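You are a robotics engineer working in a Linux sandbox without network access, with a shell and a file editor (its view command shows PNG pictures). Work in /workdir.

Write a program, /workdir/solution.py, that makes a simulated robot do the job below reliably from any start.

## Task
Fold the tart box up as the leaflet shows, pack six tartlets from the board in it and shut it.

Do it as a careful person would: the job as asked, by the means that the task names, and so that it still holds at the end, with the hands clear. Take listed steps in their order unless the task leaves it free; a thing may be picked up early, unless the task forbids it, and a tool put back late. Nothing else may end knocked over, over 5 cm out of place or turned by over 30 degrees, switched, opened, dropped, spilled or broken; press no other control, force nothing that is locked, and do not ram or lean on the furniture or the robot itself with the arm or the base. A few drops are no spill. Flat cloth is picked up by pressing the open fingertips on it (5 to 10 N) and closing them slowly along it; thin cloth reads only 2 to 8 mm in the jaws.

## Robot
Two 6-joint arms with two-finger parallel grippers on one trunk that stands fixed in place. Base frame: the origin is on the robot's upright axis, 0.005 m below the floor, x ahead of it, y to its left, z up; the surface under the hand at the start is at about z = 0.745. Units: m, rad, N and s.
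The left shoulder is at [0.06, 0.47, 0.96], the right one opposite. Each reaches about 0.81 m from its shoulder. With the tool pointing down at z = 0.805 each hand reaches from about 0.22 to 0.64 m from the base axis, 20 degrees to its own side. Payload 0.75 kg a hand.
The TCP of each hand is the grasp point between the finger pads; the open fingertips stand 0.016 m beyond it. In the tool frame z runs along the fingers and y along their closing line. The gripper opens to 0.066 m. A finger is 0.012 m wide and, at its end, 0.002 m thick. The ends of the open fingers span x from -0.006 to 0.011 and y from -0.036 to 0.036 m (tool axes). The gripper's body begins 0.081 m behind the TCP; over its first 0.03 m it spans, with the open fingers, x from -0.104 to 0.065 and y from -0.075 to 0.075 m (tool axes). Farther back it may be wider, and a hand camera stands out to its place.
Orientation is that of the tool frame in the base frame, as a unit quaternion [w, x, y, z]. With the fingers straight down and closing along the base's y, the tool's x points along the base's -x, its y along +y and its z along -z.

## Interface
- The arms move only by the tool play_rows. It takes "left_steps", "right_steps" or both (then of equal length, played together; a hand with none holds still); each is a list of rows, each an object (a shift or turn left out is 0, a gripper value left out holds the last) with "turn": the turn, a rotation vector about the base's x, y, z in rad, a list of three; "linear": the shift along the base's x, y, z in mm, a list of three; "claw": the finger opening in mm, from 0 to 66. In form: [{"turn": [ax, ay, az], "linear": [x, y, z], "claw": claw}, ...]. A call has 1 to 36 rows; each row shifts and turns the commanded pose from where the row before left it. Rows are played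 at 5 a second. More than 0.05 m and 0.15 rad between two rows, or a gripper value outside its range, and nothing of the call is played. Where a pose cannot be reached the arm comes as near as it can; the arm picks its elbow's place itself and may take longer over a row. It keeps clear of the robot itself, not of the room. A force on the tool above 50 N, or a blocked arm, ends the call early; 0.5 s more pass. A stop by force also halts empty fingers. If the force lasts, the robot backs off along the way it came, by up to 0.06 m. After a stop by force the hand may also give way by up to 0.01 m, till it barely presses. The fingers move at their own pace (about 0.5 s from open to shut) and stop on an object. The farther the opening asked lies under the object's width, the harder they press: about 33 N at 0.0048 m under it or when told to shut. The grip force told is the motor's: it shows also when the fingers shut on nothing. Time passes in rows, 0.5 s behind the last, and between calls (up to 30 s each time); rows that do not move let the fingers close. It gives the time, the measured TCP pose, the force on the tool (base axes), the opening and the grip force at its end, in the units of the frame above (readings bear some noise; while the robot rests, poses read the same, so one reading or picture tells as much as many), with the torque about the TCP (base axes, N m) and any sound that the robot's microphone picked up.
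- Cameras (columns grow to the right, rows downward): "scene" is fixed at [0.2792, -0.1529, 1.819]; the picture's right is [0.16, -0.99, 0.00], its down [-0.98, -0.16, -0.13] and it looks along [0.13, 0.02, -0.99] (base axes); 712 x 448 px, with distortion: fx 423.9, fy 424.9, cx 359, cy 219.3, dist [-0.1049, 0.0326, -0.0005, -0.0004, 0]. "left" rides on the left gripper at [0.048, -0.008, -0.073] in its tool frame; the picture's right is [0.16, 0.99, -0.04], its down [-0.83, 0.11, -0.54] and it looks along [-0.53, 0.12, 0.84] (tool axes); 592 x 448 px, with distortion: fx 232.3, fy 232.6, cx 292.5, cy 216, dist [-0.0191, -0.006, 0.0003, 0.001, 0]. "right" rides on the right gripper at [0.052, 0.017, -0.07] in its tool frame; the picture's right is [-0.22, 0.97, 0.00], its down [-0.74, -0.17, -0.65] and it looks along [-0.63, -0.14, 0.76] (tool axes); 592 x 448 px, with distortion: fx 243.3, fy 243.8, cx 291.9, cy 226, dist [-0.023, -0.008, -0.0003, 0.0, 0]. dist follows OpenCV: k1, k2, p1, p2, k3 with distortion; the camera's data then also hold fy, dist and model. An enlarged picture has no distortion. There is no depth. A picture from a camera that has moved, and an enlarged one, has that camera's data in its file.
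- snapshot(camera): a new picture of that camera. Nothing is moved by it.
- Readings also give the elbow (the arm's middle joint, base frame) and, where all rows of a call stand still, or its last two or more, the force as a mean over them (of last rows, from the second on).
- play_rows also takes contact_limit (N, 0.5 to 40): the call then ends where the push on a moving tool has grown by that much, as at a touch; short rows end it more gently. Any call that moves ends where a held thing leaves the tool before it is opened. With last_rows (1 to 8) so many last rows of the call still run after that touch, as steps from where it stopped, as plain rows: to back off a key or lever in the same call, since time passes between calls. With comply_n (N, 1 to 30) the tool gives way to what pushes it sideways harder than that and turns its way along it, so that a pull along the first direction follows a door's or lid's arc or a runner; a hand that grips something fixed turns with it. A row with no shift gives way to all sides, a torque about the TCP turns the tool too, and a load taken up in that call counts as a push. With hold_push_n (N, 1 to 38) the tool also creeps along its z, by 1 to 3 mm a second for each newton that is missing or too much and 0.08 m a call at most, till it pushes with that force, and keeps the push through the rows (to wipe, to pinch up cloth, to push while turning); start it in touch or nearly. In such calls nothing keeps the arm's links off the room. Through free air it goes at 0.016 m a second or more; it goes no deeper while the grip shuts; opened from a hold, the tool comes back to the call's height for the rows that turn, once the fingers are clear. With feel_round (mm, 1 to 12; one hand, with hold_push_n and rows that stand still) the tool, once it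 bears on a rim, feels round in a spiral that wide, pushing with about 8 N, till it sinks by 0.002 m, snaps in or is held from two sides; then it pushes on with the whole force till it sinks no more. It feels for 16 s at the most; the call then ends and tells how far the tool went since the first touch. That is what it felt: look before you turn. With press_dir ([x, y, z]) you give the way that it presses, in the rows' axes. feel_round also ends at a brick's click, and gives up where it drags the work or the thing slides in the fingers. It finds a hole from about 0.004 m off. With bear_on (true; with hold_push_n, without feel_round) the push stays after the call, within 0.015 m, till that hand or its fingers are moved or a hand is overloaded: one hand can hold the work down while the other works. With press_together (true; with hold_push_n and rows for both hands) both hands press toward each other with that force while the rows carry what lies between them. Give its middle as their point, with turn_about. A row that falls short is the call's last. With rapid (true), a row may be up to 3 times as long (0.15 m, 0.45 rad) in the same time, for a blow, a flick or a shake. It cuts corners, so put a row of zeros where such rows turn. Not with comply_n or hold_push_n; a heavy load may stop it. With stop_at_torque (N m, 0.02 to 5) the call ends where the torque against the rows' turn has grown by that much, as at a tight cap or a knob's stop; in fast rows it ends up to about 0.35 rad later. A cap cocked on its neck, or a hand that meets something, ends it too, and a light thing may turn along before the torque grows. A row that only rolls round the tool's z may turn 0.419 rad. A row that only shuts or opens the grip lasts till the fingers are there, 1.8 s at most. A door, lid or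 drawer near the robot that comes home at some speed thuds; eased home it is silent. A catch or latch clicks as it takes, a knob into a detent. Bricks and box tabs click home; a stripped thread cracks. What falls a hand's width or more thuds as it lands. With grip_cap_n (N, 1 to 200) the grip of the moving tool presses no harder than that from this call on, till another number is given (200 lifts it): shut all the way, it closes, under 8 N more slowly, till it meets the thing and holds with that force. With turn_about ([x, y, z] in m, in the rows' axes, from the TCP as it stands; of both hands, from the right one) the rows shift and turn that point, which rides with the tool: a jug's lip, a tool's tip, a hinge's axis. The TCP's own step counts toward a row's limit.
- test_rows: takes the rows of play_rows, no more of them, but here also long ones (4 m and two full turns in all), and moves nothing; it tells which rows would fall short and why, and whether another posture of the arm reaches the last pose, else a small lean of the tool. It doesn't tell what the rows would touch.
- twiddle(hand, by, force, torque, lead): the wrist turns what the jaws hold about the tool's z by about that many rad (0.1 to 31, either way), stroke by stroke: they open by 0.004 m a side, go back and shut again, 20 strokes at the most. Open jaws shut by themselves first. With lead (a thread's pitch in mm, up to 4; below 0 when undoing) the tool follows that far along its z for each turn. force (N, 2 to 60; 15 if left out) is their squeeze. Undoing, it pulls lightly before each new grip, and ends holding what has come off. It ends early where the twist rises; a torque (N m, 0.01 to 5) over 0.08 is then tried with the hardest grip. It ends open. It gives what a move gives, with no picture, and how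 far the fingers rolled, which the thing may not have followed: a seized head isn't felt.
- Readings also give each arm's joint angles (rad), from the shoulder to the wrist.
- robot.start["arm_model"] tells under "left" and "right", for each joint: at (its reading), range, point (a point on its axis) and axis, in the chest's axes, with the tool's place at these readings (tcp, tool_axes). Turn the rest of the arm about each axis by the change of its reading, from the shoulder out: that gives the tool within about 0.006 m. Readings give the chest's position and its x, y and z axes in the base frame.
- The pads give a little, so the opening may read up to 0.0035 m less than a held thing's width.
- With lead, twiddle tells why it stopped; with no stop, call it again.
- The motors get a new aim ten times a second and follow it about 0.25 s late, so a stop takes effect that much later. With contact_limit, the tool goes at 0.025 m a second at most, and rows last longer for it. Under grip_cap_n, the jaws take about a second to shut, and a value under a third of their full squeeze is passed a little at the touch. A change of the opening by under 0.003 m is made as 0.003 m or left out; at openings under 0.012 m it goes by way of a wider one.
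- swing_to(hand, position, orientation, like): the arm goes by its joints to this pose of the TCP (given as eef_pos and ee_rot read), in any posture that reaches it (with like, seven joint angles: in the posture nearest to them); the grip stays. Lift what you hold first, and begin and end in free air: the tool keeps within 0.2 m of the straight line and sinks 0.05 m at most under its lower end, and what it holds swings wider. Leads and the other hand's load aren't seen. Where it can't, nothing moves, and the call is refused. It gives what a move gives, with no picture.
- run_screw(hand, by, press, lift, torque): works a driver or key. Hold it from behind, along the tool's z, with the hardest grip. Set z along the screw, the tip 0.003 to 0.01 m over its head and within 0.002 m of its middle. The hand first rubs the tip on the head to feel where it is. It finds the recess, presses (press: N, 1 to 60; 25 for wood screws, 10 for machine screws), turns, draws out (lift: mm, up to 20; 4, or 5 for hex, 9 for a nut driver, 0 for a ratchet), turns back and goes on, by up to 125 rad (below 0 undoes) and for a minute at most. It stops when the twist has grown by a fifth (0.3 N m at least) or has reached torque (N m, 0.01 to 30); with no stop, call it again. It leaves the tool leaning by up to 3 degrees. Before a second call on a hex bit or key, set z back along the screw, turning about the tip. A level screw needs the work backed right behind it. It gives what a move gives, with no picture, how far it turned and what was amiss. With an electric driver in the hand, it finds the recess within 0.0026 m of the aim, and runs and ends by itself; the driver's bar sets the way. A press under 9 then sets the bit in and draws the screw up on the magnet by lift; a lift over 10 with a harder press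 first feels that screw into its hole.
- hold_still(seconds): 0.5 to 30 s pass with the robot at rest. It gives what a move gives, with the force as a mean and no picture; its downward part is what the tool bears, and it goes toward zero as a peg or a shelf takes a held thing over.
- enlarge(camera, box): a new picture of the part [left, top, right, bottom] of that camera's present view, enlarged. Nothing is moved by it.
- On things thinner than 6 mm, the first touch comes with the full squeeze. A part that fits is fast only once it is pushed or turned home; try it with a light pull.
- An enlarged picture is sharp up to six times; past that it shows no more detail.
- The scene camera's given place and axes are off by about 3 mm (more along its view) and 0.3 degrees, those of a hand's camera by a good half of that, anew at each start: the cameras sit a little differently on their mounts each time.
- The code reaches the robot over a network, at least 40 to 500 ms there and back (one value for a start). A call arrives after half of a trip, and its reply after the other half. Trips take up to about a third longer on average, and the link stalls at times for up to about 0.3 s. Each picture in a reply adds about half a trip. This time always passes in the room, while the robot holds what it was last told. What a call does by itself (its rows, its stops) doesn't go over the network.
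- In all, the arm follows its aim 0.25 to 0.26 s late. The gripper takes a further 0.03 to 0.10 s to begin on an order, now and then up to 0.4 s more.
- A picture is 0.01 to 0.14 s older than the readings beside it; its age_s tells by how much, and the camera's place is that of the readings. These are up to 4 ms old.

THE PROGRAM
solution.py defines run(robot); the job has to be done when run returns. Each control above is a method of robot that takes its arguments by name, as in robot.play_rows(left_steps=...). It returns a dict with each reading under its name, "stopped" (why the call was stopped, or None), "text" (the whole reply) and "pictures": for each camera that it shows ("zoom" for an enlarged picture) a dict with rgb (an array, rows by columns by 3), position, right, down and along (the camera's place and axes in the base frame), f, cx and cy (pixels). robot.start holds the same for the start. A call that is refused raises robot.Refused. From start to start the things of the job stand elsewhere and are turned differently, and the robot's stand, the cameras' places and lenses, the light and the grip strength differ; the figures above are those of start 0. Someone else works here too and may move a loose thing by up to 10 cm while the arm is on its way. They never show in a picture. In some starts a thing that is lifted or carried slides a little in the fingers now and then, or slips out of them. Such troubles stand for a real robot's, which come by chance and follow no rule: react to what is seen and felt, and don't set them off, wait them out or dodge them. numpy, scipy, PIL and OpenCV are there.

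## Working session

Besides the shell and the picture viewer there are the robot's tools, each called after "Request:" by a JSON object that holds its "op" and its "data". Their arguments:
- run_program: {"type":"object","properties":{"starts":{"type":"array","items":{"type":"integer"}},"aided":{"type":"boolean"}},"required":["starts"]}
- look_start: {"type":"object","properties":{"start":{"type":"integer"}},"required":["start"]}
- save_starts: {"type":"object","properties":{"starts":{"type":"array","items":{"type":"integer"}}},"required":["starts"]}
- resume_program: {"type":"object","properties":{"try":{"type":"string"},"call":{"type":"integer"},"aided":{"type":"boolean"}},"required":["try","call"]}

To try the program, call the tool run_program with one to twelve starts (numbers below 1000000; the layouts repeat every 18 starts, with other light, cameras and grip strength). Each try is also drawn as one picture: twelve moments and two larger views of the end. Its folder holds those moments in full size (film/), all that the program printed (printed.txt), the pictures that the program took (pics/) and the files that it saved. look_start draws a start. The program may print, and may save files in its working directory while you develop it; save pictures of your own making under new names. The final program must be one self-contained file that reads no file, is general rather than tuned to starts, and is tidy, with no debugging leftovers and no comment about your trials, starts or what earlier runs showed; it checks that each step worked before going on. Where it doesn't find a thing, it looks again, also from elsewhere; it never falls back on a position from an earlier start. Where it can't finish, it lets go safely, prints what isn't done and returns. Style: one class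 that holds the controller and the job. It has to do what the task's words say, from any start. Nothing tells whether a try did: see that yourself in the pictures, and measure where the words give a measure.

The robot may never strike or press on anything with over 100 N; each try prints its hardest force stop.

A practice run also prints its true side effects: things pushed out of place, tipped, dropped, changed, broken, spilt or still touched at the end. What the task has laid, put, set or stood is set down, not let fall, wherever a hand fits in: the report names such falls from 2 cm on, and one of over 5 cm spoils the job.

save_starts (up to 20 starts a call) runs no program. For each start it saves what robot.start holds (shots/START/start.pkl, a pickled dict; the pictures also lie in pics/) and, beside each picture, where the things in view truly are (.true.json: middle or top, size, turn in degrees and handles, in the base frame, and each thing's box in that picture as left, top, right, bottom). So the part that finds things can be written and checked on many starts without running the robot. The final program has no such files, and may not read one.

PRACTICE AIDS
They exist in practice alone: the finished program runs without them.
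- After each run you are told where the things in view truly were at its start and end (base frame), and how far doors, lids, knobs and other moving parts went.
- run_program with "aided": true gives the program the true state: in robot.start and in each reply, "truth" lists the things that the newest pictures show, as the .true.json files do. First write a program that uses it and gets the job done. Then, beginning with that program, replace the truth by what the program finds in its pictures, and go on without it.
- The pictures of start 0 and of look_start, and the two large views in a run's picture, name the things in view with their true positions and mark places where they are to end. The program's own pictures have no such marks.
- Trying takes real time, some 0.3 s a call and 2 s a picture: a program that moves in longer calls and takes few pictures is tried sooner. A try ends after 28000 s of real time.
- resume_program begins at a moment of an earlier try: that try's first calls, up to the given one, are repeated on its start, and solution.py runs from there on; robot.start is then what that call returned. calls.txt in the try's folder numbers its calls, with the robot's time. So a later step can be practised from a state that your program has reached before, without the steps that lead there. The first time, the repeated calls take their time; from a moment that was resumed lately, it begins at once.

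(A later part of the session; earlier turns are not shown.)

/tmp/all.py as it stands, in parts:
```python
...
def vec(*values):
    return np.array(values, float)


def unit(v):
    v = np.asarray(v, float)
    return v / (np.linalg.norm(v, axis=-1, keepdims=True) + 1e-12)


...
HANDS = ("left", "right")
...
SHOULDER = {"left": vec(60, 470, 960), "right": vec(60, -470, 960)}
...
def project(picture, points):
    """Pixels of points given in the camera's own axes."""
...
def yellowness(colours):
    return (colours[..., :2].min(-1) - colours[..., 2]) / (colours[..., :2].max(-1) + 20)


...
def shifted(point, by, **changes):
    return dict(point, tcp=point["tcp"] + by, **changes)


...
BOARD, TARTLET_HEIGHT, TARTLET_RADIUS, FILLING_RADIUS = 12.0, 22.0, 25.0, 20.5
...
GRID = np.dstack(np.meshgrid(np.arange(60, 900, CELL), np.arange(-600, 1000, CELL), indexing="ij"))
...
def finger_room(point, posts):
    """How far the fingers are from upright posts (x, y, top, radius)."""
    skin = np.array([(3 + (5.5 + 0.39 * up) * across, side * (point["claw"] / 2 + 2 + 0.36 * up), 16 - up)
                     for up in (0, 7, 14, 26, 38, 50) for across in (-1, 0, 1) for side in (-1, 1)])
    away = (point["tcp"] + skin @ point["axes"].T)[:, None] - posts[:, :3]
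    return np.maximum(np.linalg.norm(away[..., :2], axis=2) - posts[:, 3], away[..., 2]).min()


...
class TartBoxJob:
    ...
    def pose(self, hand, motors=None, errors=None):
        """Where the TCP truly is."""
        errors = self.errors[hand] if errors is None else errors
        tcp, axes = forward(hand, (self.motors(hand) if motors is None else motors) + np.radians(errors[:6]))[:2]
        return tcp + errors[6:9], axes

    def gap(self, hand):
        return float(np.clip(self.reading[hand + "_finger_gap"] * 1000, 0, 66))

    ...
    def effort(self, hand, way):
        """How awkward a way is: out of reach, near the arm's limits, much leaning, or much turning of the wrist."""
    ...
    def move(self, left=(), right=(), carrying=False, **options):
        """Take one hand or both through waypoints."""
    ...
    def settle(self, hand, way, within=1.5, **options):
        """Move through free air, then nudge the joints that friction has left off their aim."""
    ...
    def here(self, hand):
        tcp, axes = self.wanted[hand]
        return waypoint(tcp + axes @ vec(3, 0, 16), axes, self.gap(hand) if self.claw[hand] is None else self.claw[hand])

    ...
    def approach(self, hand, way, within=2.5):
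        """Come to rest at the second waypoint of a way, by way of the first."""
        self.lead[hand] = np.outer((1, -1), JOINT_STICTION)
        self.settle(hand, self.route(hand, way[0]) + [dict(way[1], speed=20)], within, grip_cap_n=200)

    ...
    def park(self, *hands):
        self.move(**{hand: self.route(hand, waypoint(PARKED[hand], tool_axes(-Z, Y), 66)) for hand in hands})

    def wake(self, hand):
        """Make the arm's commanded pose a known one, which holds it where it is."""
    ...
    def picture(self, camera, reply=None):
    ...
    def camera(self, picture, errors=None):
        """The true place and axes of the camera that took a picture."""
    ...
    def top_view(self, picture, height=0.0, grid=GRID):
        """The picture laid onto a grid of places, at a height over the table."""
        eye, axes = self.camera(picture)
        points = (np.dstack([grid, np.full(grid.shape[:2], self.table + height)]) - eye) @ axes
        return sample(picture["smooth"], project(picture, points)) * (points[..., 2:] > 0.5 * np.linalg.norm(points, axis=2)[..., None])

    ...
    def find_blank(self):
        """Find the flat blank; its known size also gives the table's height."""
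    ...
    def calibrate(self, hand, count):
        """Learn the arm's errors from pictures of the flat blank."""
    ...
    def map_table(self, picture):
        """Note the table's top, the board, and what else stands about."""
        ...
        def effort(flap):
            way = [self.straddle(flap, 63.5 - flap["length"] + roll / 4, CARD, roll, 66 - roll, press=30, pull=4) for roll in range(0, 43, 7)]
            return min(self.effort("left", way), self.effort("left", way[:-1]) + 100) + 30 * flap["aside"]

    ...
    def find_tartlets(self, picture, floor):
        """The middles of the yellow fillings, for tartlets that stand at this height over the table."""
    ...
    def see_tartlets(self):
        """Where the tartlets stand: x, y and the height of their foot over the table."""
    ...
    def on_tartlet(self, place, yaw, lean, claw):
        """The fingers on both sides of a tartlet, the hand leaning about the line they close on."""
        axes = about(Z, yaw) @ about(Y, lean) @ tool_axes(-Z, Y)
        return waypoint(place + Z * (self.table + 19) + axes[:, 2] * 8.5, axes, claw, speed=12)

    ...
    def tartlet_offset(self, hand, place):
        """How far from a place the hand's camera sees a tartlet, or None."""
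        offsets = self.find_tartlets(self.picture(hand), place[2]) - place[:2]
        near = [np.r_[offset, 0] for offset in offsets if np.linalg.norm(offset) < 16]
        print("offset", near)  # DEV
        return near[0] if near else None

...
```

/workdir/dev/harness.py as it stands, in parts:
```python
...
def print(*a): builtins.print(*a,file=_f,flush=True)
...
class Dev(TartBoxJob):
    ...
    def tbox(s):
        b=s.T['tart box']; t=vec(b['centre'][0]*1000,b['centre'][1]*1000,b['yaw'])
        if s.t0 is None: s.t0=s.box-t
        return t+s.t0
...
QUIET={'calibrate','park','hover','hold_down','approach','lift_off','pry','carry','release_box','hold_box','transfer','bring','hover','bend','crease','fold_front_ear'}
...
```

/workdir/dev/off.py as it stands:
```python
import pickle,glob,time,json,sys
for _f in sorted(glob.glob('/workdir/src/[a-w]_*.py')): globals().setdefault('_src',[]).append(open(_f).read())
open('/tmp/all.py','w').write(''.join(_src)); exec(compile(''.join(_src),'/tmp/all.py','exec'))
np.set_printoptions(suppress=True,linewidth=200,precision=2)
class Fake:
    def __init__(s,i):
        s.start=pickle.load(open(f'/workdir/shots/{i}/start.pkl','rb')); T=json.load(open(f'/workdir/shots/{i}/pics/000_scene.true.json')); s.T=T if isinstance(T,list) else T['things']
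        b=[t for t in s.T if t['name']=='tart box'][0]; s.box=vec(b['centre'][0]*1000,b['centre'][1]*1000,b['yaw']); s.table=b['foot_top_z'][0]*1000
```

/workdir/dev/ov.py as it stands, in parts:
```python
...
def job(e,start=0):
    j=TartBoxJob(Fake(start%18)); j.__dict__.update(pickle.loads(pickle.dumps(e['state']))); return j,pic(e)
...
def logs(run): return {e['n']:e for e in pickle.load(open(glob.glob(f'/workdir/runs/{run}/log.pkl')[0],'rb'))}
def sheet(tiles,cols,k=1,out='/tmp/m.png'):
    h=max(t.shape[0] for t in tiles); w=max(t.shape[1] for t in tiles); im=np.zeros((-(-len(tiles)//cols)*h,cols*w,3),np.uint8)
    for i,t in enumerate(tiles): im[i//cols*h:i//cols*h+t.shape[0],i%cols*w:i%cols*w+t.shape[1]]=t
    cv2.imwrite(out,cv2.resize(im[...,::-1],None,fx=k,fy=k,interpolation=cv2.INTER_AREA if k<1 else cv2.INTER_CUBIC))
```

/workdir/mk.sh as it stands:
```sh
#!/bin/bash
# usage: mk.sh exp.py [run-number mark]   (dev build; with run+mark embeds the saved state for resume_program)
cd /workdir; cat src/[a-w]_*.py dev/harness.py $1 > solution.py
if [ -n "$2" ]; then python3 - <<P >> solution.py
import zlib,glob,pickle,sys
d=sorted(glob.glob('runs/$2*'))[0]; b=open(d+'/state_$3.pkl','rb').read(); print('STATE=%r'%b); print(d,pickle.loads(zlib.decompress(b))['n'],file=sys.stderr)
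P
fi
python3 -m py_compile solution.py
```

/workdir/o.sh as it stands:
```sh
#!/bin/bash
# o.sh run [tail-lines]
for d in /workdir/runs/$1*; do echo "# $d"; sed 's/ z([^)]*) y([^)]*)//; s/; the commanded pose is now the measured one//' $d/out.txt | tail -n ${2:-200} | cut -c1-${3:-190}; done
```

View /tmp/m.png

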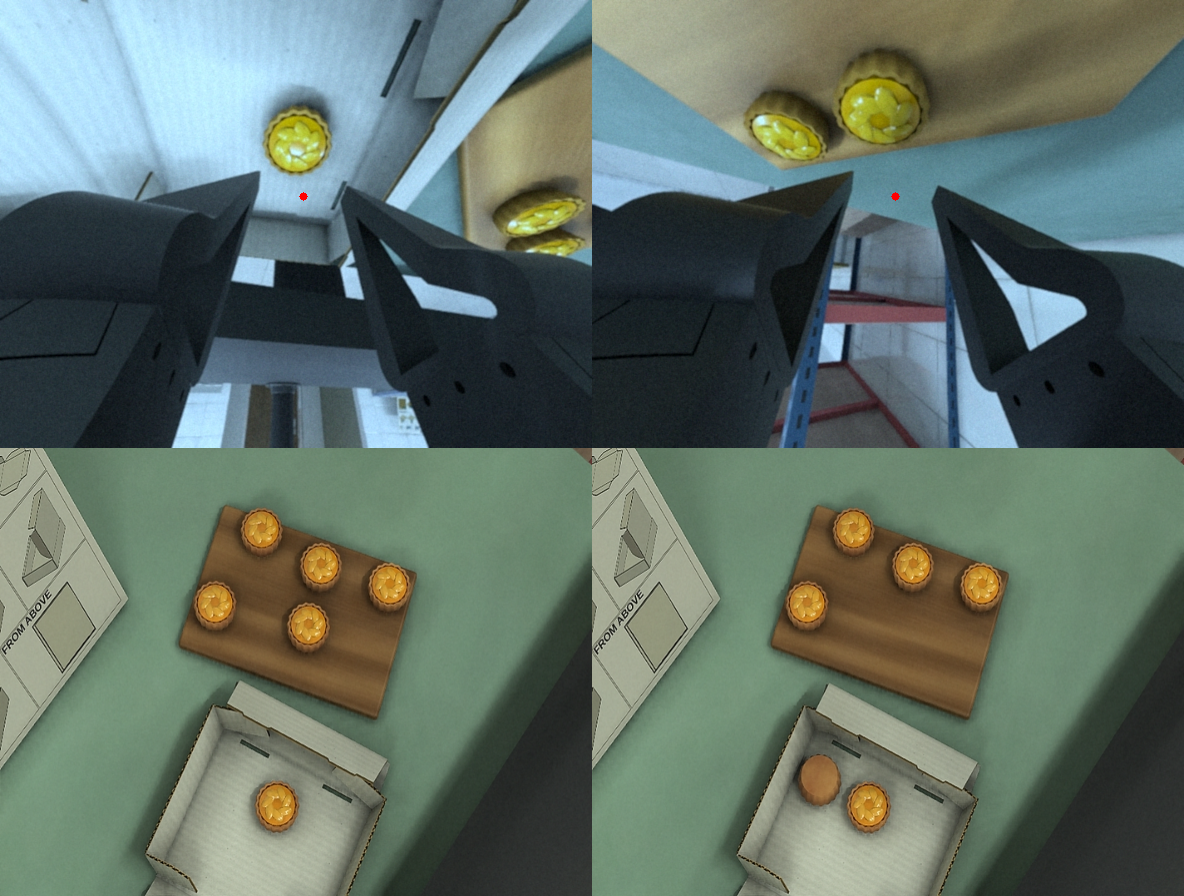

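```bash
cd /workdir && ls runs/095_start6 | head -30; sed -n '306,312p;393,400p' runs/095_start6/calls.txt | cut -c1-260; cat runs/095_start6/printed.txt | tail -5 | cut -c1-400; cat dev/x3.py; grep -h -E "transfer|bring" runs/093_start1/out.txt | head -14 | cut -c1-120
```

```text
calls.txt
film
film.png
log.pkl
out.txt
pics
printed.txt
servo.pkl
solution.py
state_back.pkl
state_be.pkl
state_cal.pkl
state_ears.pkl
state_end.pkl
state_flat.pkl
state_front.pkl
state_packed.pkl
state_shut.pkl
state_sides.pkl
306 896.7 s play_rows
307 898.4 s play_rows
308 902.0 s play_rows
309 909.2 s play_rows
310 910.3 s swing_to
311 910.6 s snapshot
312 912.8 s play_rows
393 1098.1 s play_rows
394 1099.7 s play_rows
395 1100.7 s play_rows
396 1104.4 s play_rows
397 1107.0 s play_rows
398 1108.0 s swing_to
399 1108.4 s snapshot
400 1110.6 s play_rows
def exp(g):
    QUIET.update({'transfer','exp','approach'})
    def tt(p):
        g.picture('right')
        t=min(g.tarts,key=lambda t:np.hypot(t['centre'][0]*1000-p[0],t['centre'][1]*1000-p[1])) if g.tarts else None
        return t and (t['tilt'],t['foot_top_z'][0])
    G=lambda:'g%.1f/%.1f'%(g.gap('right'),g.reading['right_grip_force'])
    for h in HANDS: g.wake(h)
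    g.park(*HANDS); g.map_table(g.find_blank()); g.tbox(); g.calibrate('right',6); g.park('right')
    cap=1
    T=g.see_tartlets(); print('cap',cap,len(T))
    for p in list(T)*3:
        w=g.best_ways(right=[[shifted(g.on_tartlet(p,y,l,66),Z*52),g.on_tartlet(p,y,l,66)] for y in (0,30,60) for l in(0,-15,15)])[1]; up=shifted(w,Z*52)
        if g.effort('right',[up,w])>100: continue
        P=np.c_[T+Z*(g.table+22),np.full(len(T),25)]
        if finger_room(w,P[np.linalg.norm(T-p,axis=1)>1])<4: continue
        g.approach('right',[up]*2); off=g.tartlet_offset('right',p)
        if off is None: continue
        w=shifted(w,off); o=[]
        g.settle('right',[shifted(w,Z*20)],2.5); g.settle('right',[w],2.5)
        for _ in range(4): g.move(right=[dict(w,claw=0)],grip_cap_n=cap); o+=[G()]
        g.move(right=[shifted(w,Z*20,claw=0,speed=8),shifted(w,Z*50,claw=0),shifted(w,Z*50-X*60,claw=0),shifted(w,Z*50,claw=0)]); o+=[G(),tt(p)]
        g.move(right=[shifted(w,Z*6,claw=0),shifted(w,Z,claw=0,speed=2)]); o+=[G()]
        g.move(right=[w]*4+[up]); print(*o)
transfer right 20 [ 464.5 -298.2   12. ] 0 0 0
307 transfer: R(72.8 -265.1 42.7) F(1 -1 3) g65.9/0 
308 transfer: R(71.0 -263.9 42.7) F(7 3 -3) g65.9/0 
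309 transfer: R(69.7 -264.4 21.3) F(0 -1 2) g65.9/0 
310 transfer: R(70.2 -264.8 23.4) F(1 0 -3) g65.9/0 
313 transfer: R(71.8 -264.6 24.1) F(2 1 -3) g43.1/1 
314 transfer: R(1.5 -31.0 73.3) F(-5 -7 0) g43.1/2 
315 transfer: R(-0.9 -33.1 69.4) F(6 7 -3) g43.1/1 
316 transfer: R(-0.0 -31.1 73.8) F(1 -0 -4) g43.1/1 
317 transfer: R(-1.1 -32.1 40.7) F(1 0 1) g43.1/1 
318 transfer: R(-0.2 -31.4 41.2) F(-4 -4 -3) g43.1/2 
319 transfer: R(0.0 -31.6 16.9) F(0 -1 2) g43.1/1 
320 transfer: R(-0.7 -32.7 11.9) F(-3 -2 2) g57.2/0 box=(2 1 0)
321 transfer: R(1.5 -29.9 74.0) F(0 -1 -4) g57.2/0 box=(2 -0 0)
```

```bash
cd /workdir && for d in runs/090* runs/091* runs/092*; do echo "# $d"; grep -E "^(g|cap|\[|[0-9]+ g)" $d/out.txt | head -5 | cut -c1-200; done; sed -n '/^def exp/,$p' runs/090*/solution.py | head -30 | cut -c1-220
```

```text
# runs/090_start1
# runs/091_start0
cap 3 6
g46.4/3.9 g46.4/3.4 (0, 0.809) g46.4/3.2
g47.7/2.2 g47.7/2.2 (1, 0.808) g47.7/2.0
g47.5/2.4 g47.5/1.8 (0, 0.809) g47.5/1.9
g45.7/4.7 g45.7/4.9 (0, 0.809) g45.7/4.0
# runs/091_start1
cap 2 6
g41.0/1.9 g40.5/2.9 (1, 0.805) g40.5/3.1
g39.1/8.7 g38.2/3.2 (1, 0.804) g38.2/3.6
g40.5/1.5 g40.7/2.2 (0, 0.803) g40.7/2.1
g39.7/6.7 g38.6/3.7 (0, 0.804) g38.6/3.4
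# runs/091_start10
cap 2 6
g45.2/2.5 g45.1/2.5 (1, 0.801) g45.1/2.7
g44.4/2.8 g44.4/3.0 (0, 0.801) g44.4/2.9
g46.1/1.0 g46.1/2.0 (1, 0.802) g46.1/1.1
g43.9/3.6 g44.0/3.0 (1, 0.803) g44.0/3.3
# runs/091_start2
cap 3 6
g47.8/2.7 g47.8/3.6 (0, 0.807) g47.8/2.4
g46.6/4.7 g46.6/4.5 (0, 0.806) g46.6/4.3
g48.2/2.0 g45.8/5.7 (1, 0.804) g45.8/5.2
g46.3/4.8 g46.3/4.6 (0, 0.808) g46.3/4.4
# runs/091_start3
cap 3 6
g39.5/1.3 g39.5/2.6 (0, 0.811) g39.5/3.2
g38.1/1.1 g37.4/3.6 (0, 0.81) g37.4/3.7
g42.3/2.8 g36.0/4.4 (1, 0.812) g36.0/3.8
g38.8/12.0 g37.8/3.7 (0, 0.811) g37.8/3.2
# runs/091_start5
cap 2 6
g39.3/1.4 g39.6/2.5 (0, 0.797) g39.6/2.8
g43.2/1.1 g43.2/1.6 (1, 0.798) g43.2/1.2
g40.5/1.4 g40.8/1.9 (1, 0.796) g40.8/2.0
g44.4/1.4 g44.1/0.9 (1, 0.797) g44.1/1.2
# runs/092_start2
cap 1 6
g48.5/1.8 g48.5/1.4 g48.5/2.2 g48.5/1.4 g48.5/1.3 (0, 0.807) g48.5/1.2
g48.2/2.1 g48.2/1.8 g48.2/2.3 g48.2/1.7 g48.0/1.9 (0, 0.808) g48.0/1.6
g48.5/1.5 g48.5/1.4 g48.5/1.5 g48.5/1.5 g48.5/0.9 (0, 0.806) g48.5/1.9
g48.2/0.7 g48.2/1.5 g48.2/1.1 g48.2/1.3 g48.2/1.0 (1, 0.802) g48.5/1.5
# runs/092_start21
cap 1 6
g48.5/1.1 g43.2/6.0 g41.6/2.4 g41.6/2.9 g41.6/2.1 (0, 0.811) g41.6/2.2
g47.9/1.2 g43.6/1.6 g43.6/1.5 g43.6/2.1 g43.6/1.8 (0, 0.812) g43.6/1.7
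g48.2/0.3 g43.9/0.9 g43.9/1.4 g43.9/1.2 g43.9/1.5 (1, 0.812) g43.9/1.3
g44.6/3.0 g43.9/0.9 g43.9/1.4 g43.9/1.0 g43.9/0.5 (0, 0.811) g43.9/1.0
# runs/092_start3
cap 1 6
g48.3/1.3 g43.7/1.5 g43.7/1.1 g43.7/1.0 g43.7/0.8 (1, 0.811) g43.7/1.0
g47.9/1.1 g43.4/1.4 g43.4/0.8 g43.4/0.9 g43.4/1.2 (0, 0.809) g43.4/1.1
g44.8/3.2 g43.7/1.3 g43.7/0.7 g43.7/0.9 g43.7/1.1 (1, 0.81) g43.7/0.7
g46.9/0.7 g42.3/0.4 g42.7/1.5 g42.7/0.7 g42.7/1.5 (1, 0.812) g42.7/1.0
def exp(g):
    QUIET.add('transfer'); SPLIT.update(shut_lid=2)
    g.pack(); g.mark('packed'); g.shut_lid()
STATE=b'x\x9c\xed\xbd\x0f\x9c\x1dey\xf7\xbd\x81\xf0OQ\xa2F\xc4\x88\xb8Z\xacXQAA\x01\xc1]\xce\x80A\xc3\x9f\x88\x88\x88\xa8\x9b\x90\xc0\x12C\x12C"h\xd1n\xa9`\xa4)\xa5v\xa5\x94Wm\xa4><\xc8K\x91\xf2\xf1\xa5hy\xc8\xba\xb1<h-\
```

```bash
cd /workdir
cat > dev/x3.py <<'E'
def exp(g):
    QUIET.update({'transfer','exp','approach'})
    def tt(h):
        g.picture(h); p,R=g.pose(h); p=p+R@vec(3,0,7.5)
        t=min(g.tarts,key=lambda t:np.hypot(t['centre'][0]*1000-p[0],t['centre'][1]*1000-p[1])) if g.tarts else None
        return t and 't%d/%.0f'%(t['tilt'],p[2]-t['foot_top_z'][0]*1000)
    G=lambda:'g%.0f/%.1f'%(g.gap(h),g.reading[h+'_grip_force'])
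    for h in HANDS: g.wake(h)
    g.park(*HANDS); g.map_table(g.find_blank()); g.tbox(); h='left' if GRID[g.board>0][:,1].mean()>-130 else 'right'; g.calibrate(h,7); g.park(h); rng=np.random.default_rng(0); print(h)
    for k in range(16):
        T=g.see_tartlets(); P=np.c_[T+Z*(g.table+22),np.full(len(T),25)]
        for _ in range(3000):
            p=T[rng.integers(len(T))]; l=rng.integers(-4,5)*9; w=g.on_tartlet(p,rng.uniform(0,360),l,66); up=shifted(w,Z*52); far=shifted(up,unit((SHOULDER[h]-p)*(1,1,0))*60)
            if g.effort(h,[up,w,far])<60 and finger_room(w,P[np.linalg.norm(T-p,axis=1)>1])>4: break
        g.approach(h,[up]*2); off=g.tartlet_offset(h,p)
        if off is not None:
            w=shifted(w,off); o=[l]
            g.settle(h,[shifted(w,Z*20)],2.5); g.settle(h,[w],2.5)
            for c,n in((45.4,7),(42.2,3),(39,3)):
                g.move(**{h:[dict(w,claw=c)]*n},grip_cap_n=2); o+=[G()]
                if g.gap(h)>c+.5: break
            g.move(**{h:[shifted(w,Z*12,claw=c,speed=5),dict(up,claw=c)]}); o+=['|',G(),tt(h)]
            g.move(**{h:[dict(far,claw=c),dict(up,claw=c)]*2}); o+=[G(),tt(h)]
            g.move(**{h:[shifted(w,Z*6,claw=c),shifted(w,Z,claw=c,speed=2)]}) if g.reading[h+'_grip_force']>.9 else None
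            g.move(**{h:[dict(g.here(h),claw=66)]*4+[up]}); print(*o)
        g.park(h)
E
./mk.sh dev/x3.py
```

```text
(no output)
```

Request:
{"op": "run_program", "data": {"starts": [6,17,3], "aided": true}}

```text
start 6: the program ran to its end; ended at 419 s after 204 calls; force stops 0; side effects: none; picture: runs/096_start6/film.png
truly, at the start (base frame, m): tart box middle [0.462, 0.301, 0.735], turned -6.0 degrees; tartlet middle [0.402, -0.023, 0.757], turned 88.0 degrees; tart box inside top [0.462, 0.302, 0.737], turned -6.0 degrees; tartlet middle [0.363, -0.078, 0.757], turned 148.0 degrees; tartlet middle [0.385, -0.172, 0.757], turned -105.0 degrees; tartlet middle [0.499, -0.056, 0.757], turned 116.0 degrees; tartlet middle [0.438, -0.12, 0.757], turned 15.0 degrees; tartlet middle [0.33, -0.142, 0.757], turned 54.0 degrees; tart box left front ear middle [0.332, 0.201, 0.735], turned to -0.0 degrees (shut 90.0, open 0.0); tart box front wall middle [0.451, 0.191, 0.735], turned to -0.0 degrees (shut 90.0, open 0.0); tart box wall top middle [0.449, 0.164, 0.735], turned to -0.0 degrees (shut 90.0, open 0.0); tart box inner wall middle [0.446, 0.138, 0.735], turned to 0.0 degrees (shut 90.0, open 0.0); tart box left side middle [0.342, 0.312, 0.735], turned to 0.0 degrees (shut 90.0, open 0.0); board middle [0.396, -0.104, 0.74], turned 142.0 degrees; tart box right front ear middle [0.57, 0.177, 0.735], turned to -0.0 degrees (shut 90.0, open 0.0); tart box right side middle [0.582, 0.289, 0.735], turned to 0.0 degrees (shut 90.0, open 0.0)
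truly, at the end (base frame, m): tart box middle [0.462, 0.301, 0.735], turned -6.0 degrees; tartlet middle [0.442, -0.123, 0.757], turned 15.0 degrees; tart box inside top [0.462, 0.302, 0.737], turned -6.0 degrees; tartlet middle [0.492, -0.06, 0.757], turned 114.0 degrees; tartlet middle [0.402, -0.026, 0.757], turned 87.0 degrees; tartlet middle [0.363, -0.078, 0.757], turned 148.0 degrees; tartlet middle [0.33, -0.142, 0.757], turned 54.0 degrees; tartlet middle [0.385, -0.172, 0.757], turned -105.0 degrees; board middle [0.396, -0.104, 0.74], turned 142.0 degrees; tart box inner wall middle [0.446, 0.138, 0.735], turned to 0.0 degrees (shut 90.0, open 0.0); tart box wall top middle [0.449, 0.164, 0.735], turned to -0.0 degrees (shut 90.0, open 0.0); tart box front wall middle [0.451, 0.191, 0.735], turned to -0.0 degrees (shut 90.0, open 0.0); tart box left front ear middle [0.332, 0.201, 0.735], turned to -0.0 degrees (shut 90.0, open 0.0); tart box right front ear middle [0.57, 0.177, 0.735], turned to -0.0 degrees (shut 90.0, open 0.0); tart box left side middle [0.342, 0.312, 0.735], turned to 0.0 degrees (shut 90.0, open 0.0); tart box right side middle [0.582, 0.289, 0.735], turned to 0.0 degrees (shut 90.0, open 0.0)
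truly, parts that move: tart box left front ear turns from 90 (shut) to 0 (open) degrees: -0 at the start, -0 to -0 on the way, -0 at the end; tart box front wall turns from 90 (shut) to 0 (open) degrees: -0 at the start, -0 to -0 on the way, -0 at the end; tart box wall top turns from 90 (shut) to 0 (open) degrees: -0 at the start, -0 to -0 on the way, -0 at the end; tart box inner wall turns from 90 (shut) to 0 (open) degrees: 0 at the start, 0 to 0 on the way, 0 at the end; tart box left side turns from 90 (shut) to 0 (open) degrees: 0 at the start, 0 to 0 on the way, 0 at the end; tart box right front ear turns from 90 (shut) to 0 (open) degrees: -0 at the start, -0 to -0 on the way, -0 at the end; tart box right side turns from 90 (shut) to 0 (open) degrees: 0 at the start, 0 to 0 on the way, 0 at the end; tart box left lid wing turns from 90 (shut) to 0 (open) degrees: 0 at the start, 0 to 0 on the way, 0 at the end

start 17: the program ran to its end; ended at 665 s after 320 calls; force stops 0; side effects: tartlet broken; tartlet broken; tartlet was dropped, not set down; tartlet was let fall 6 cm into its place; picture: runs/096_start17/film.png
truly, at the start (base frame, m): tart box middle [0.432, 0.257, 0.732], turned 14.0 degrees; tartlet middle [0.551, 0.006, 0.753], turned -65.0 degrees; tart box inside top [0.431, 0.258, 0.734], turned 14.0 degrees; tartlet middle [0.366, -0.059, 0.753], turned -174.0 degrees; tartlet middle [0.399, -0.138, 0.753], turned -171.0 degrees; tartlet middle [0.558, -0.094, 0.753], turned 148.0 degrees; tartlet middle [0.477, -0.106, 0.753], turned -106.0 degrees; tartlet middle [0.448, -0.043, 0.753], turned 5.0 degrees; tart box left front ear middle [0.343, 0.118, 0.732], turned to -0.0 degrees (shut 90.0, open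 0.0); tart box left side middle [0.315, 0.227, 0.732], turned to 0.0 degrees (shut 90.0, open 0.0); tart box front wall middle [0.459, 0.15, 0.732], turned to -0.0 degrees (shut 90.0, open 0.0); tart box wall top middle [0.466, 0.124, 0.732], turned to -0.0 degrees (shut 90.0, open 0.0); tart box inner wall middle [0.472, 0.098, 0.732], turned to 0.0 degrees (shut 90.0, open 0.0); tart box left back ear middle [0.289, 0.333, 0.732], turned to 0.0 degrees (shut 90.0, open 0.0); tart box back wall middle [0.405, 0.363, 0.732], turned to -0.0 degrees (shut 90.0, open 0.0); board middle [0.474, -0.059, 0.737], turned -71.0 degrees
truly, at the end (base frame, m): tart box middle [0.432, 0.257, 0.732], turned 14.0 degrees; tartlet middle [0.39, -0.048, 0.753], turned -146.0 degrees; tart box inside top [0.431, 0.258, 0.734], turned 14.0 degrees; tartlet middle [0.508, -0.043, 0.753], turned 3.0 degrees; tartlet middle [0.399, -0.138, 0.753], turned -171.0 degrees; tartlet middle [0.558, -0.094, 0.753], turned 148.0 degrees; tartlet middle [0.477, -0.106, 0.753], turned -106.0 degrees; tartlet middle [0.551, 0.006, 0.753], turned -65.0 degrees; tart box lid flap middle [0.354, 0.563, 0.732], turned to 0.0 degrees (shut 90.0, open 0.0); tart box left lid wing middle [0.271, 0.441, 0.732], turned to 0.0 degrees (shut 90.0, open 0.0); tart box lid middle [0.379, 0.465, 0.732], turned to 0.0 degrees (shut 90.0, open 0.0); tart box right lid wing middle [0.485, 0.495, 0.732], turned to 0.0 degrees (shut 90.0, open 0.0); tart box left back ear middle [0.289, 0.333, 0.732], turned to 0.0 degrees (shut 90.0, open 0.0); tart box back wall middle [0.405, 0.363, 0.732], turned to -0.0 degrees (shut 90.0, open 0.0)
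truly, parts that move: tart box left front ear turns from 90 (shut) to 0 (open) degrees: -0 at the start, -0 to -0 on the way, -0 at the end; tart box left side turns from 90 (shut) to 0 (open) degrees: 0 at the start, 0 to 0 on the way, 0 at the end; tart box front wall turns from 90 (shut) to 0 (open) degrees: -0 at the start, -0 to -0 on the way, -0 at the end; tart box wall top turns from 90 (shut) to 0 (open) degrees: -0 at the start, -0 to -0 on the way, -0 at the end; tart box inner wall turns from 90 (shut) to 0 (open) degrees: 0 at the start, 0 to 0 on the way, 0 at the end; tart box left back ear turns from 90 (shut) to 0 (open) degrees: 0 at the start, 0 to 0 on the way, 0 at the end; tart box back wall turns from 90 (shut) to 0 (open) degrees: -0 at the start, -0 to -0 on the way, -0 at the end; tart box lid flap turns from 90 (shut) to 0 (open) degrees: 0 at the start, 0 to 0 on the way, 0 at the end

start 3: the program ran to its end; ended at 331 s after 206 calls; force stops 0; side effects: tartlet broken; tartlet broken; tartlet was dropped, not set down; tartlet was let fall 6 cm into its place; tartlet was let fall 4 cm into its place; picture: runs/096_start3/film.png
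truly, at the start (base frame, m): tart box middle [0.477, 0.078, 0.749], turned -29.0 degrees; tartlet middle [0.32, -0.295, 0.77], turned -119.0 degrees; tart box inside top [0.477, 0.08, 0.751], turned -29.0 degrees; tartlet middle [0.516, -0.2, 0.77], turned 80.0 degrees; tartlet middle [0.324, -0.182, 0.77], turned -155.0 degrees; tartlet middle [0.397, -0.282, 0.77], turned 29.0 degrees; tartlet middle [0.413, -0.222, 0.77], turned -170.0 degrees; tartlet middle [0.501, -0.28, 0.77], turned 15.0 degrees; tart box left front ear middle [0.317, 0.04, 0.749], turned to -0.0 degrees (shut 90.0, open 0.0); tart box wall top middle [0.409, -0.041, 0.749], turned to -0.0 degrees (shut 90.0, open 0.0); tart box front wall middle [0.422, -0.018, 0.749], turned to -0.0 degrees (shut 90.0, open 0.0); tart box inner wall middle [0.396, -0.064, 0.749], turned to 0.0 degrees (shut 90.0, open 0.0); tart box left side middle [0.372, 0.138, 0.749], turned to 0.0 degrees (shut 90.0, open 0.0); board middle [0.411, -0.25, 0.754], turned 87.0 degrees; tart box right front ear middle [0.526, -0.078, 0.749], turned to -0.0 degrees (shut 90.0, open 0.0); tart box right side middle [0.581, 0.019, 0.749], turned to 0.0 degrees (shut 90.0, open 0.0)
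truly, at the end (base frame, m): tart box middle [0.477, 0.078, 0.749], turned -29.0 degrees; tartlet middle [0.52, -0.199, 0.77], turned 80.0 degrees; tart box inside top [0.477, 0.08, 0.751], turned -29.0 degrees; tartlet middle [0.342, -0.15, 0.766], turned -162.0 degrees; tartlet middle [0.413, -0.221, 0.77], turned -170.0 degrees; tartlet middle [0.509, -0.283, 0.77], turned 38.0 degrees; tartlet middle [0.318, -0.294, 0.77], turned -120.0 degrees; tartlet middle [0.4, -0.283, 0.77], turned 30.0 degrees; tart box right front ear middle [0.526, -0.078, 0.749], turned to -0.0 degrees (shut 90.0, open 0.0); board middle [0.411, -0.25, 0.754], turned 87.0 degrees; tart box inner wall middle [0.396, -0.064, 0.749], turned to 0.0 degrees (shut 90.0, open 0.0); tart box wall top middle [0.409, -0.041, 0.749], turned to -0.0 degrees (shut 90.0, open 0.0); tart box front wall middle [0.422, -0.018, 0.749], turned to -0.0 degrees (shut 90.0, open 0.0); tart box right side middle [0.581, 0.019, 0.749], turned to 0.0 degrees (shut 90.0, open 0.0); box leaflet middle [0.804, -0.058, 0.88], turned -99.0 degrees; tart box left front ear middle [0.317, 0.04, 0.749], turned to -0.0 degrees (shut 90.0, open 0.0)
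truly, parts that move: tart box left front ear turns from 90 (shut) to 0 (open) degrees: -0 at the start, -0 to -0 on the way, -0 at the end; tart box wall top turns from 90 (shut) to 0 (open) degrees: -0 at the start, -0 to -0 on the way, -0 at the end; tart box front wall turns from 90 (shut) to 0 (open) degrees: -0 at the start, -0 to -0 on the way, -0 at the end; tart box inner wall turns from 90 (shut) to 0 (open) degrees: 0 at the start, 0 to 0 on the way, 0 at the end; tart box left side turns from 90 (shut) to 0 (open) degrees: 0 at the start, 0 to 0 on the way, 0 at the end; tart box right front ear turns from 90 (shut) to 0 (open) degrees: -0 at the start, -0 to -0 on the way, -0 at the end; tart box right side turns from 90 (shut) to 0 (open) degrees: 0 at the start, 0 to 0 on the way, 0 at the end; tart box left back ear turns from 90 (shut) to 0 (open) degrees: 0 at the start, 0 to 0 on the way, 0 at the end
```

```bash
cd /workdir && ./o.sh 096 | grep -v -E "look|offset \[a" | cut -c1-130
```

```text
# /workdir/runs/096_start17
blank [432.6 246.5  14.4] 728.4 344 0
left [ -0.5   0.1  -0.2   2.5   1.2   4.9   3.4 -12.8  -3.9   0.2   0.4  -1.6  -0.5  -0.    0. ] 1123 46
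left
  !! ['stopped in row 7 (left hand): the held thing left the tool']
  !! ['stopped in row 3 (left hand): the held thing left the tool']
27 g44/0.9 g43/1.7 | g42/0.7 t1/13 g42/0.9 t1/13
  !! ['stopped in row 7 (left hand): the held thing left the tool']
  !! ['stopped in row 3 (left hand): the held thing left the tool']
  !! ['stopped in row 3 (left hand): the held thing left the tool']
  !! ['stopped (left hand): the held thing left the tool']
27 g45/2.4 g42/1.1 g39/1.0 | g39/0.9 t1/12 g39/0.9 t0/12
  !! ['stopped in row 5 (left hand): the held thing left the tool']
  !! ['stopped in row 3 (left hand): the held thing left the tool']
  !! ['stopped (left hand): the held thing left the tool']
  !! ['stopped in row 1 (left hand): the held thing left the tool']
-9 g45/0.3 g42/0.7 g40/0.6 | g39/0.5 t0/17 g39/0.3 t0/18
offset []
  !! ['stopped in row 6 (left hand): the held thing left the tool']
  !! ['stopped in row 3 (left hand): the held thing left the tool']
  !! ['stopped in row 3 (left hand): the held thing left the tool']
  !! ['stopped (left hand): the held thing left the tool']
  !! ['stopped in row 1 (left hand): the held thing left the tool']
18 g45/0.6 g41/1.5 g39/0.5 | g39/0.7 t0/17 g39/0.3 t0/17
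offset []
  !! ['stopped in row 3 (left hand): the held thing left the tool']
  !! ['stopped in row 3 (left hand): the held thing left the tool']
-36 g45/0.2 g41/0.2 g39/0.9 | g39/0.8 t0/17 g39/0.9 t0/16
offset []
  !! ['stopped in row 3 (left hand): the held thing left the tool']
  !! ['stopped in row 3 (left hand): the held thing left the tool']
18 g45/0.0 g42/0.1 g39/0.9 | g39/0.2 t1/16 g39/0.8 t1/15
  !! ['stopped in row 3 (left hand): the held thing left the tool']
  !! ['stopped in row 3 (left hand): the held thing left the tool']
27 g45/0.2 g41/0.1 g39/0.8 | g39/0.8 t0/17 g39/0.7 t0/18
  !! ['stopped in row 3 (left hand): the held thing left the tool']
  !! ['stopped in row 3 (left hand): the held thing left the tool']
27 g45/0.2 g42/0.5 g39/1.2 | g39/0.6 t1/19 g39/0.4 t1/19
  !! ['stopped in row 3 (left hand): the held thing left the tool']
  !! ['stopped in row 1 (left hand): the held thing left the tool']
9 g45/0.0 g41/0.2 g39/0.9 | g39/0.8 t1/22 g39/0.8 t1/22
  !! ['stopped in row 1 (left hand): the held thing left the tool']
  !! ['stopped in row 3 (left hand): the held thing left the tool']
  !! ['stopped (left hand): the held thing left the tool']
36 g45/0.1 g42/0.6 g39/1.0 | g39/0.8 t1/18 g39/0.5 t1/18
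  !! ['stopped in row 3 (left hand): the held thing left the tool']
9 g45/0.0 g41/0.8 g39/1.4 | g39/0.6 t0/13 g39/0.9 t0/12
offset []
offset []
== mark end 320 t=665
# /workdir/runs/096_start3
blank [482.2  77.1 -29.6] 745.3 348 2
right [ 0.9 -0.3  0.1 -3.4  0.5  0.4  5.9  2.4 -7.1 -0.4 -1.6 -0.2  0.1  0.   0. ] 1177 15
right
  !! ['stopped in row 7 (right hand): the held thing left the tool']
  !! ['stopped in row 1 (right hand): the held thing left the tool']
  !! ['stopped in row 3 (right hand): the held thing left the tool']
9 g46/0.5 g42/1.2 g42/1.9 | g42/1.3 t0/13 g42/1.3 t0/13
  !! ['stopped in row 7 (right hand): the held thing left the tool']
  !! ['stopped in row 3 (right hand): the held thing left the tool']
  !! ['stopped in row 3 (right hand): the held thing left the tool']
-36 g45/0.6 g42/0.6 g39/1.3 | g39/1.1 t1/14 g39/0.8 t0/14
offset []
  !! ['stopped in row 7 (right hand): the held thing left the tool']
  !! ['stopped in row 3 (right hand): the held thing left the tool']
  !! ['stopped in row 9 (right hand): the held thing left the tool']
9 g44/0.7 g42/1.4 g42/0.6 | g39/2.5 t1/15 g39/2.2 t1/15
offset []
  !! ['stopped in row 7 (right hand): the held thing left the tool']
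  !! ['stopped in row 7 (right hand): the held thing left the tool']
18 g45/0.5 g44/0.7 | g42/0.1 t0/70 g42/0.1 t0/70
  !! ['stopped in row 7 (right hand): the held thing left the tool']
  !! ['stopped in row 3 (right hand): the held thing left the tool']
  !! ['stopped in row 3 (right hand): the held thing left the tool']
-18 g44/0.6 g42/0.2 g38/2.0 | g38/1.8 t1/15 g38/2.3 t0/15
offset []
  !! ['stopped in row 7 (right hand): the held thing left the tool']
  !! ['stopped in row 3 (right hand): the held thing left the tool']
18 g45/0.5 g43/1.8 g40/3.3 | g40/3.1 t1/15 g40/2.6 t1/15
  !! ['stopped in row 7 (right hand): the held thing left the tool']
  !! ['stopped in row 3 (right hand): the held thing left the tool']
18 g44/0.9 g41/1.9 g41/1.2 | g41/1.5 t0/15 g41/1.0 t1/16
TROUBLE the right arm can't reach there ['run', 'exp', 'settle', 'move', 'move1', 'move', 'path']
== mark end 206 t=331
# /workdir/runs/096_start6
blank [468.4 301.6  -5.2] 731.3 346 2
left [ 0.1 -0.1  0.   1.2 -1.7  0.7 -0.7 -2.4 -3.9 -0.3  0.3 -0.2 -0.1 -0.2  0. ] 1080 17
left
offset []
offset []
offset []
  !! ['stopped in row 7 (left hand): the held thing left the tool']
36 g46/1.4 g46/1.3 | g46/2.1 t0/19 g46/1.6 t0/19
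-36 g46/1.6 | g46/1.4 t0/17 g46/1.5 t0/18
offset []
  !! ['stopped in row 6 (left hand): the held thing left the tool']
27 g46/1.3 g46/1.3 | g46/1.5 t0/19 g46/1.5 t0/20
offset []
offset []
  !! ['stopped in row 6 (left hand): the held thing left the tool']
-36 g45/2.3 g45/2.2 | g45/1.9 t1/17 g45/2.0 t1/18
  !! ['stopped in row 7 (left hand): the held thing left the tool']
27 g45/2.4 g45/2.2 | g45/2.0 t0/14 g45/2.9 t0/14
offset []
offset []
TROUBLE the left arm can't reach there ['run', 'exp', 'settle', 'move', 'move1', 'move', 'path']
== mark end 204 t=419
```

```bash
cd /workdir
cat > /tmp/t.py <<'E'
exec(open('/workdir/dev/ov.py').read())
T=[]
for s in(6,17,3):
  L=logs('096_start%d'%s); K=[n for n in L if n>28 and L[n]['pic']['camera']!='scene' and L[n]['gaps'][L[n]['pic']['camera']]>60]
  for n in K:
    j,p=job(L[n],s); h=p['camera']; j.support=np.ones(GRID.shape[:2]); tcp,ax=j.pose(h,p['motors']); eye,ca=j.camera(p); o=p['rgb'].copy(); c=tcp+ax@vec(3,0,7.5)-Z*52
    F=j.find_tartlets(p,BOARD)
    if not len(F) or np.linalg.norm(F-c[:2],axis=1).min()>16:
        u=project(p,(c-eye)@ca); cv2.circle(o,tuple(u.astype(int).tolist()),4,(255,0,0),-1); T.append(o[:300,100:500])
print(len(T)); sheet(T,4,.8)
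E
python3 /tmp/t.py
```

```text
15
```

View /tmp/m.png

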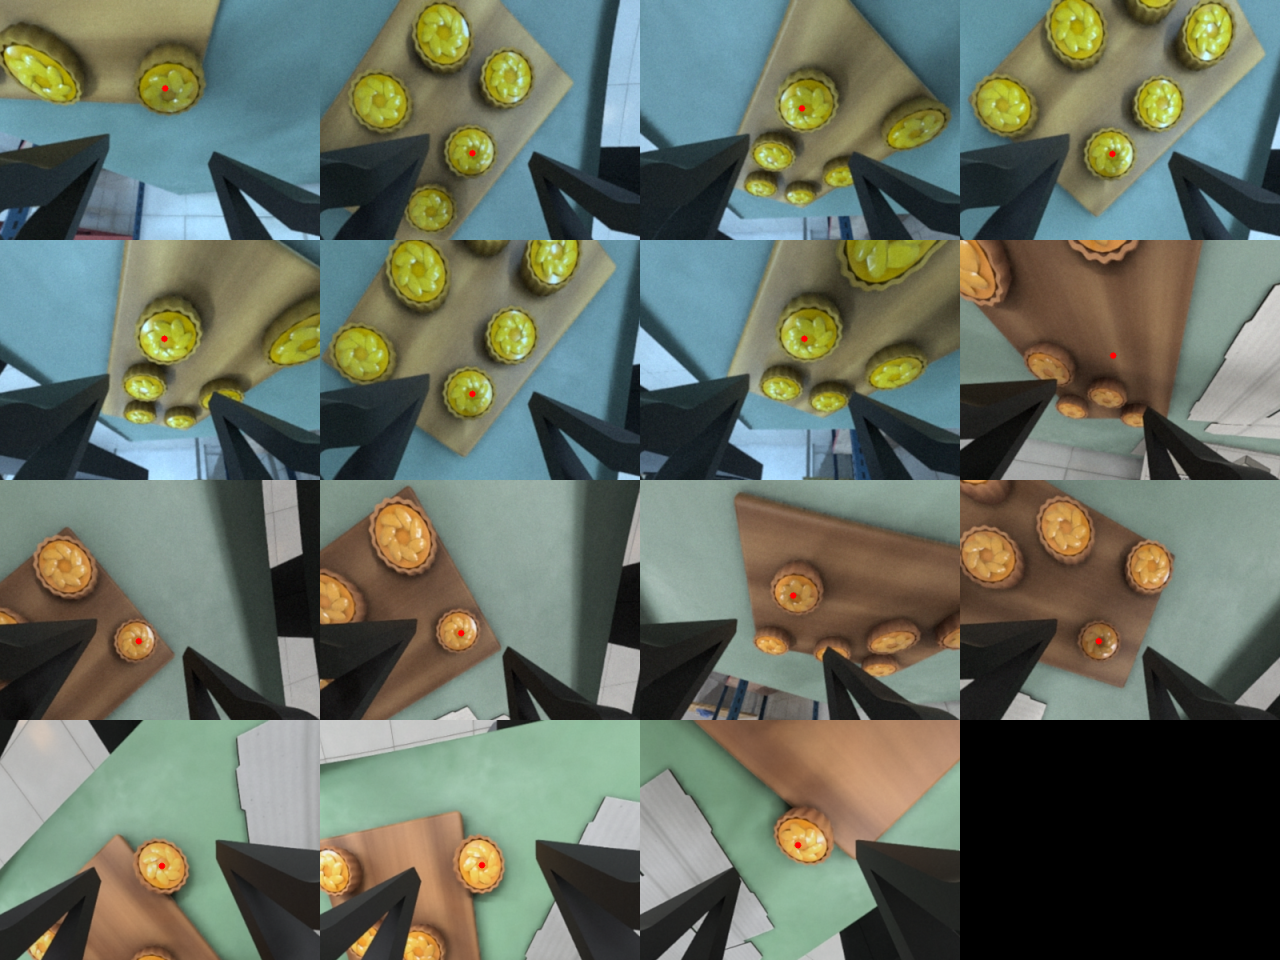

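```bash
cd /workdir && cat > dev/t_ring.py <<'E'
exec(open('/workdir/dev/ov.py').read())
import sys,time
def rings(j,p,h,grid,R=20.3,ridge=0):
    v=j.top_view(p,h,grid); l=cv2.GaussianBlur(np.log(np.maximum(v@np.float32([1,1,-1]),0)+20),(0,0),.6)
    g=np.array(np.gradient(l)); g/=np.hypot(*g)+0.02
    o=np.mgrid[-25:26,-25:26]; r=np.hypot(*o)+1e-9; w=np.exp(-(r-R)**2/.8); w=w/w.sum()
    s=-sum(cv2.filter2D(a,-1,w*b/r) for a,b in zip(g,o))
    y=cv2.blur(yellowness(v),(25,25))
    return s,y
if __name__=='__main__':
  for run in sys.argv[1:]:
    L=logs(run); s0=int(run.split('start')[1]); H=[];S=[];F=[]
    for n,e in L.items():
        if e['look'] or (run<'096' and not run.startswith(('091','092')) and n<262) or n<25: continue
        j,p=job(e,s0); h=p['camera']
        if h!='scene':
            if e['gaps'][h]<60: continue
            tcp,ax=j.pose(h,p['motors']); c=tcp+ax@vec(3,0,7.5)
            if abs(c[2]-j.table-83)>8: continue
            grid=c[:2]+np.dstack(np.mgrid[-42:43,-42:43]); r=[]
            for R in(19,19.5,20,20.5,21,21.5):
                s,y=rings(j,p,32,grid,R); s=s[26:-26,26:-26]; k=np.unravel_index(s.argmax(),s.shape); r.append((s.max(),R,y[26:,26:][k]))
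            H.append('%d/%g/%d'%(max(r)[0]*100,max(r)[1],max(r)[2]*100))
        elif 'dist' not in p:
            grid=np.dstack(np.mgrid[200:700,-500:350]).astype(float); s,y=rings(j,p,32,grid); pk=(s==cv2.dilate(s,np.ones((41,41))))&(y>.15); v=np.sort(s[pk])[::-1]; S.append('%d>%d/%d'%(v[5]*100,np.r_[v,0][6]*100,y[pk&(s>=v[5])].min()*100))
    print(run,*H[:18]); print('   ',*S[:12])
E
python3 dev/t_ring.py 096_start{6,17,3} 095_start{0,6,12,17} 091_start{2,5,10}
```

```text
096_start6 83/19.5/57 85/19.5/54 84/20/52 84/20/54 81/19.5/56 81/19.5/56 82/19.5/55 82/20/53 81/20/50 83/19.5/56 83/20/52 83/20/54 85/19.5/57 82/20/55
    83>56/61 83>56/61 83>57/61 83>56/61 83>56/61 83>57/61 83>58/61 83>58/61 83>59/61 84>58/61 84>57/61 84>57/61
096_start17 84/20/31 83/20/31 83/19.5/32 30/19/17 82/19/30 79/19.5/32 73/19.5/30 79/19.5/32 75/19.5/31 74/19/30 70/19/30 77/19.5/30 73/19.5/29 77/19.5/30 73/21/32 68/19.5/28
    78>43/43 78>41/43 77>43/43 76>41/42 76>41/42 76>43/42 77>43/42 76>41/42 79>42/42 79>44/42 79>44/42 79>44/42
096_start3 83/19.5/37 83/19/36 70/20.5/36 83/19.5/37 74/19/37 84/19.5/38 80/19/32 70/19/33 84/19.5/35 82/19.5/37 83/19.5/35
    79>41/35 71>41/34 71>40/34 71>40/34 71>40/34 71>38/34 70>38/34 70>38/34 70>39/34 70>39/34
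095_start0 85/19.5/53 86/19.5/52 85/19.5/52 82/19.5/50 84/19.5/52 85/19.5/52
    83>49/53 83>49/52 83>48/52 83>46/51 82>46/51 81>47/51 79>45/51
095_start6 84/20/57 83/20/59 84/20/55 44/21/22 85/20/58 82/20/58 83/20/58 83/19.5/61 86/20/55
    83>56/61 79>47/61 80>47/61 80>46/60 80>50/60 80>49/60 80>48/60 81>48/60 81>48/60 81>48/60
095_start12 85/19.5/53 82/19/56 85/19/57
    81>46/57 81>44/57 80>45/57 80>47/55
095_start17 84/20/29 84/20/31 85/20/31 79/20/31 22/20.5/15 84/20/30 83/19.5/42
    83>44/43 82>42/43 73>43/27 76>40/27 40>40/25 40>40/25 38>37/25 38>37/25
091_start2 82/19.5/44 86/19.5/46 85/19.5/46 80/19.5/44 84/19.5/45 83/19.5/47 82/19.5/45 84/19.5/46 25/19/18
   
091_start5 84/19.5/60 83/19.5/58 85/19.5/58 87/19.5/57 84/19.5/61 82/19.5/61 85/19.5/58
   
091_start10 80/19.5/57 81/19.5/54 81/19.5/56 80/19.5/55 81/19.5/57 82/19.5/58 83/19.5/56 83/19.5/54 45/19/30 84/19.5/53 82/19.5/55 84/19.5/52
   
```

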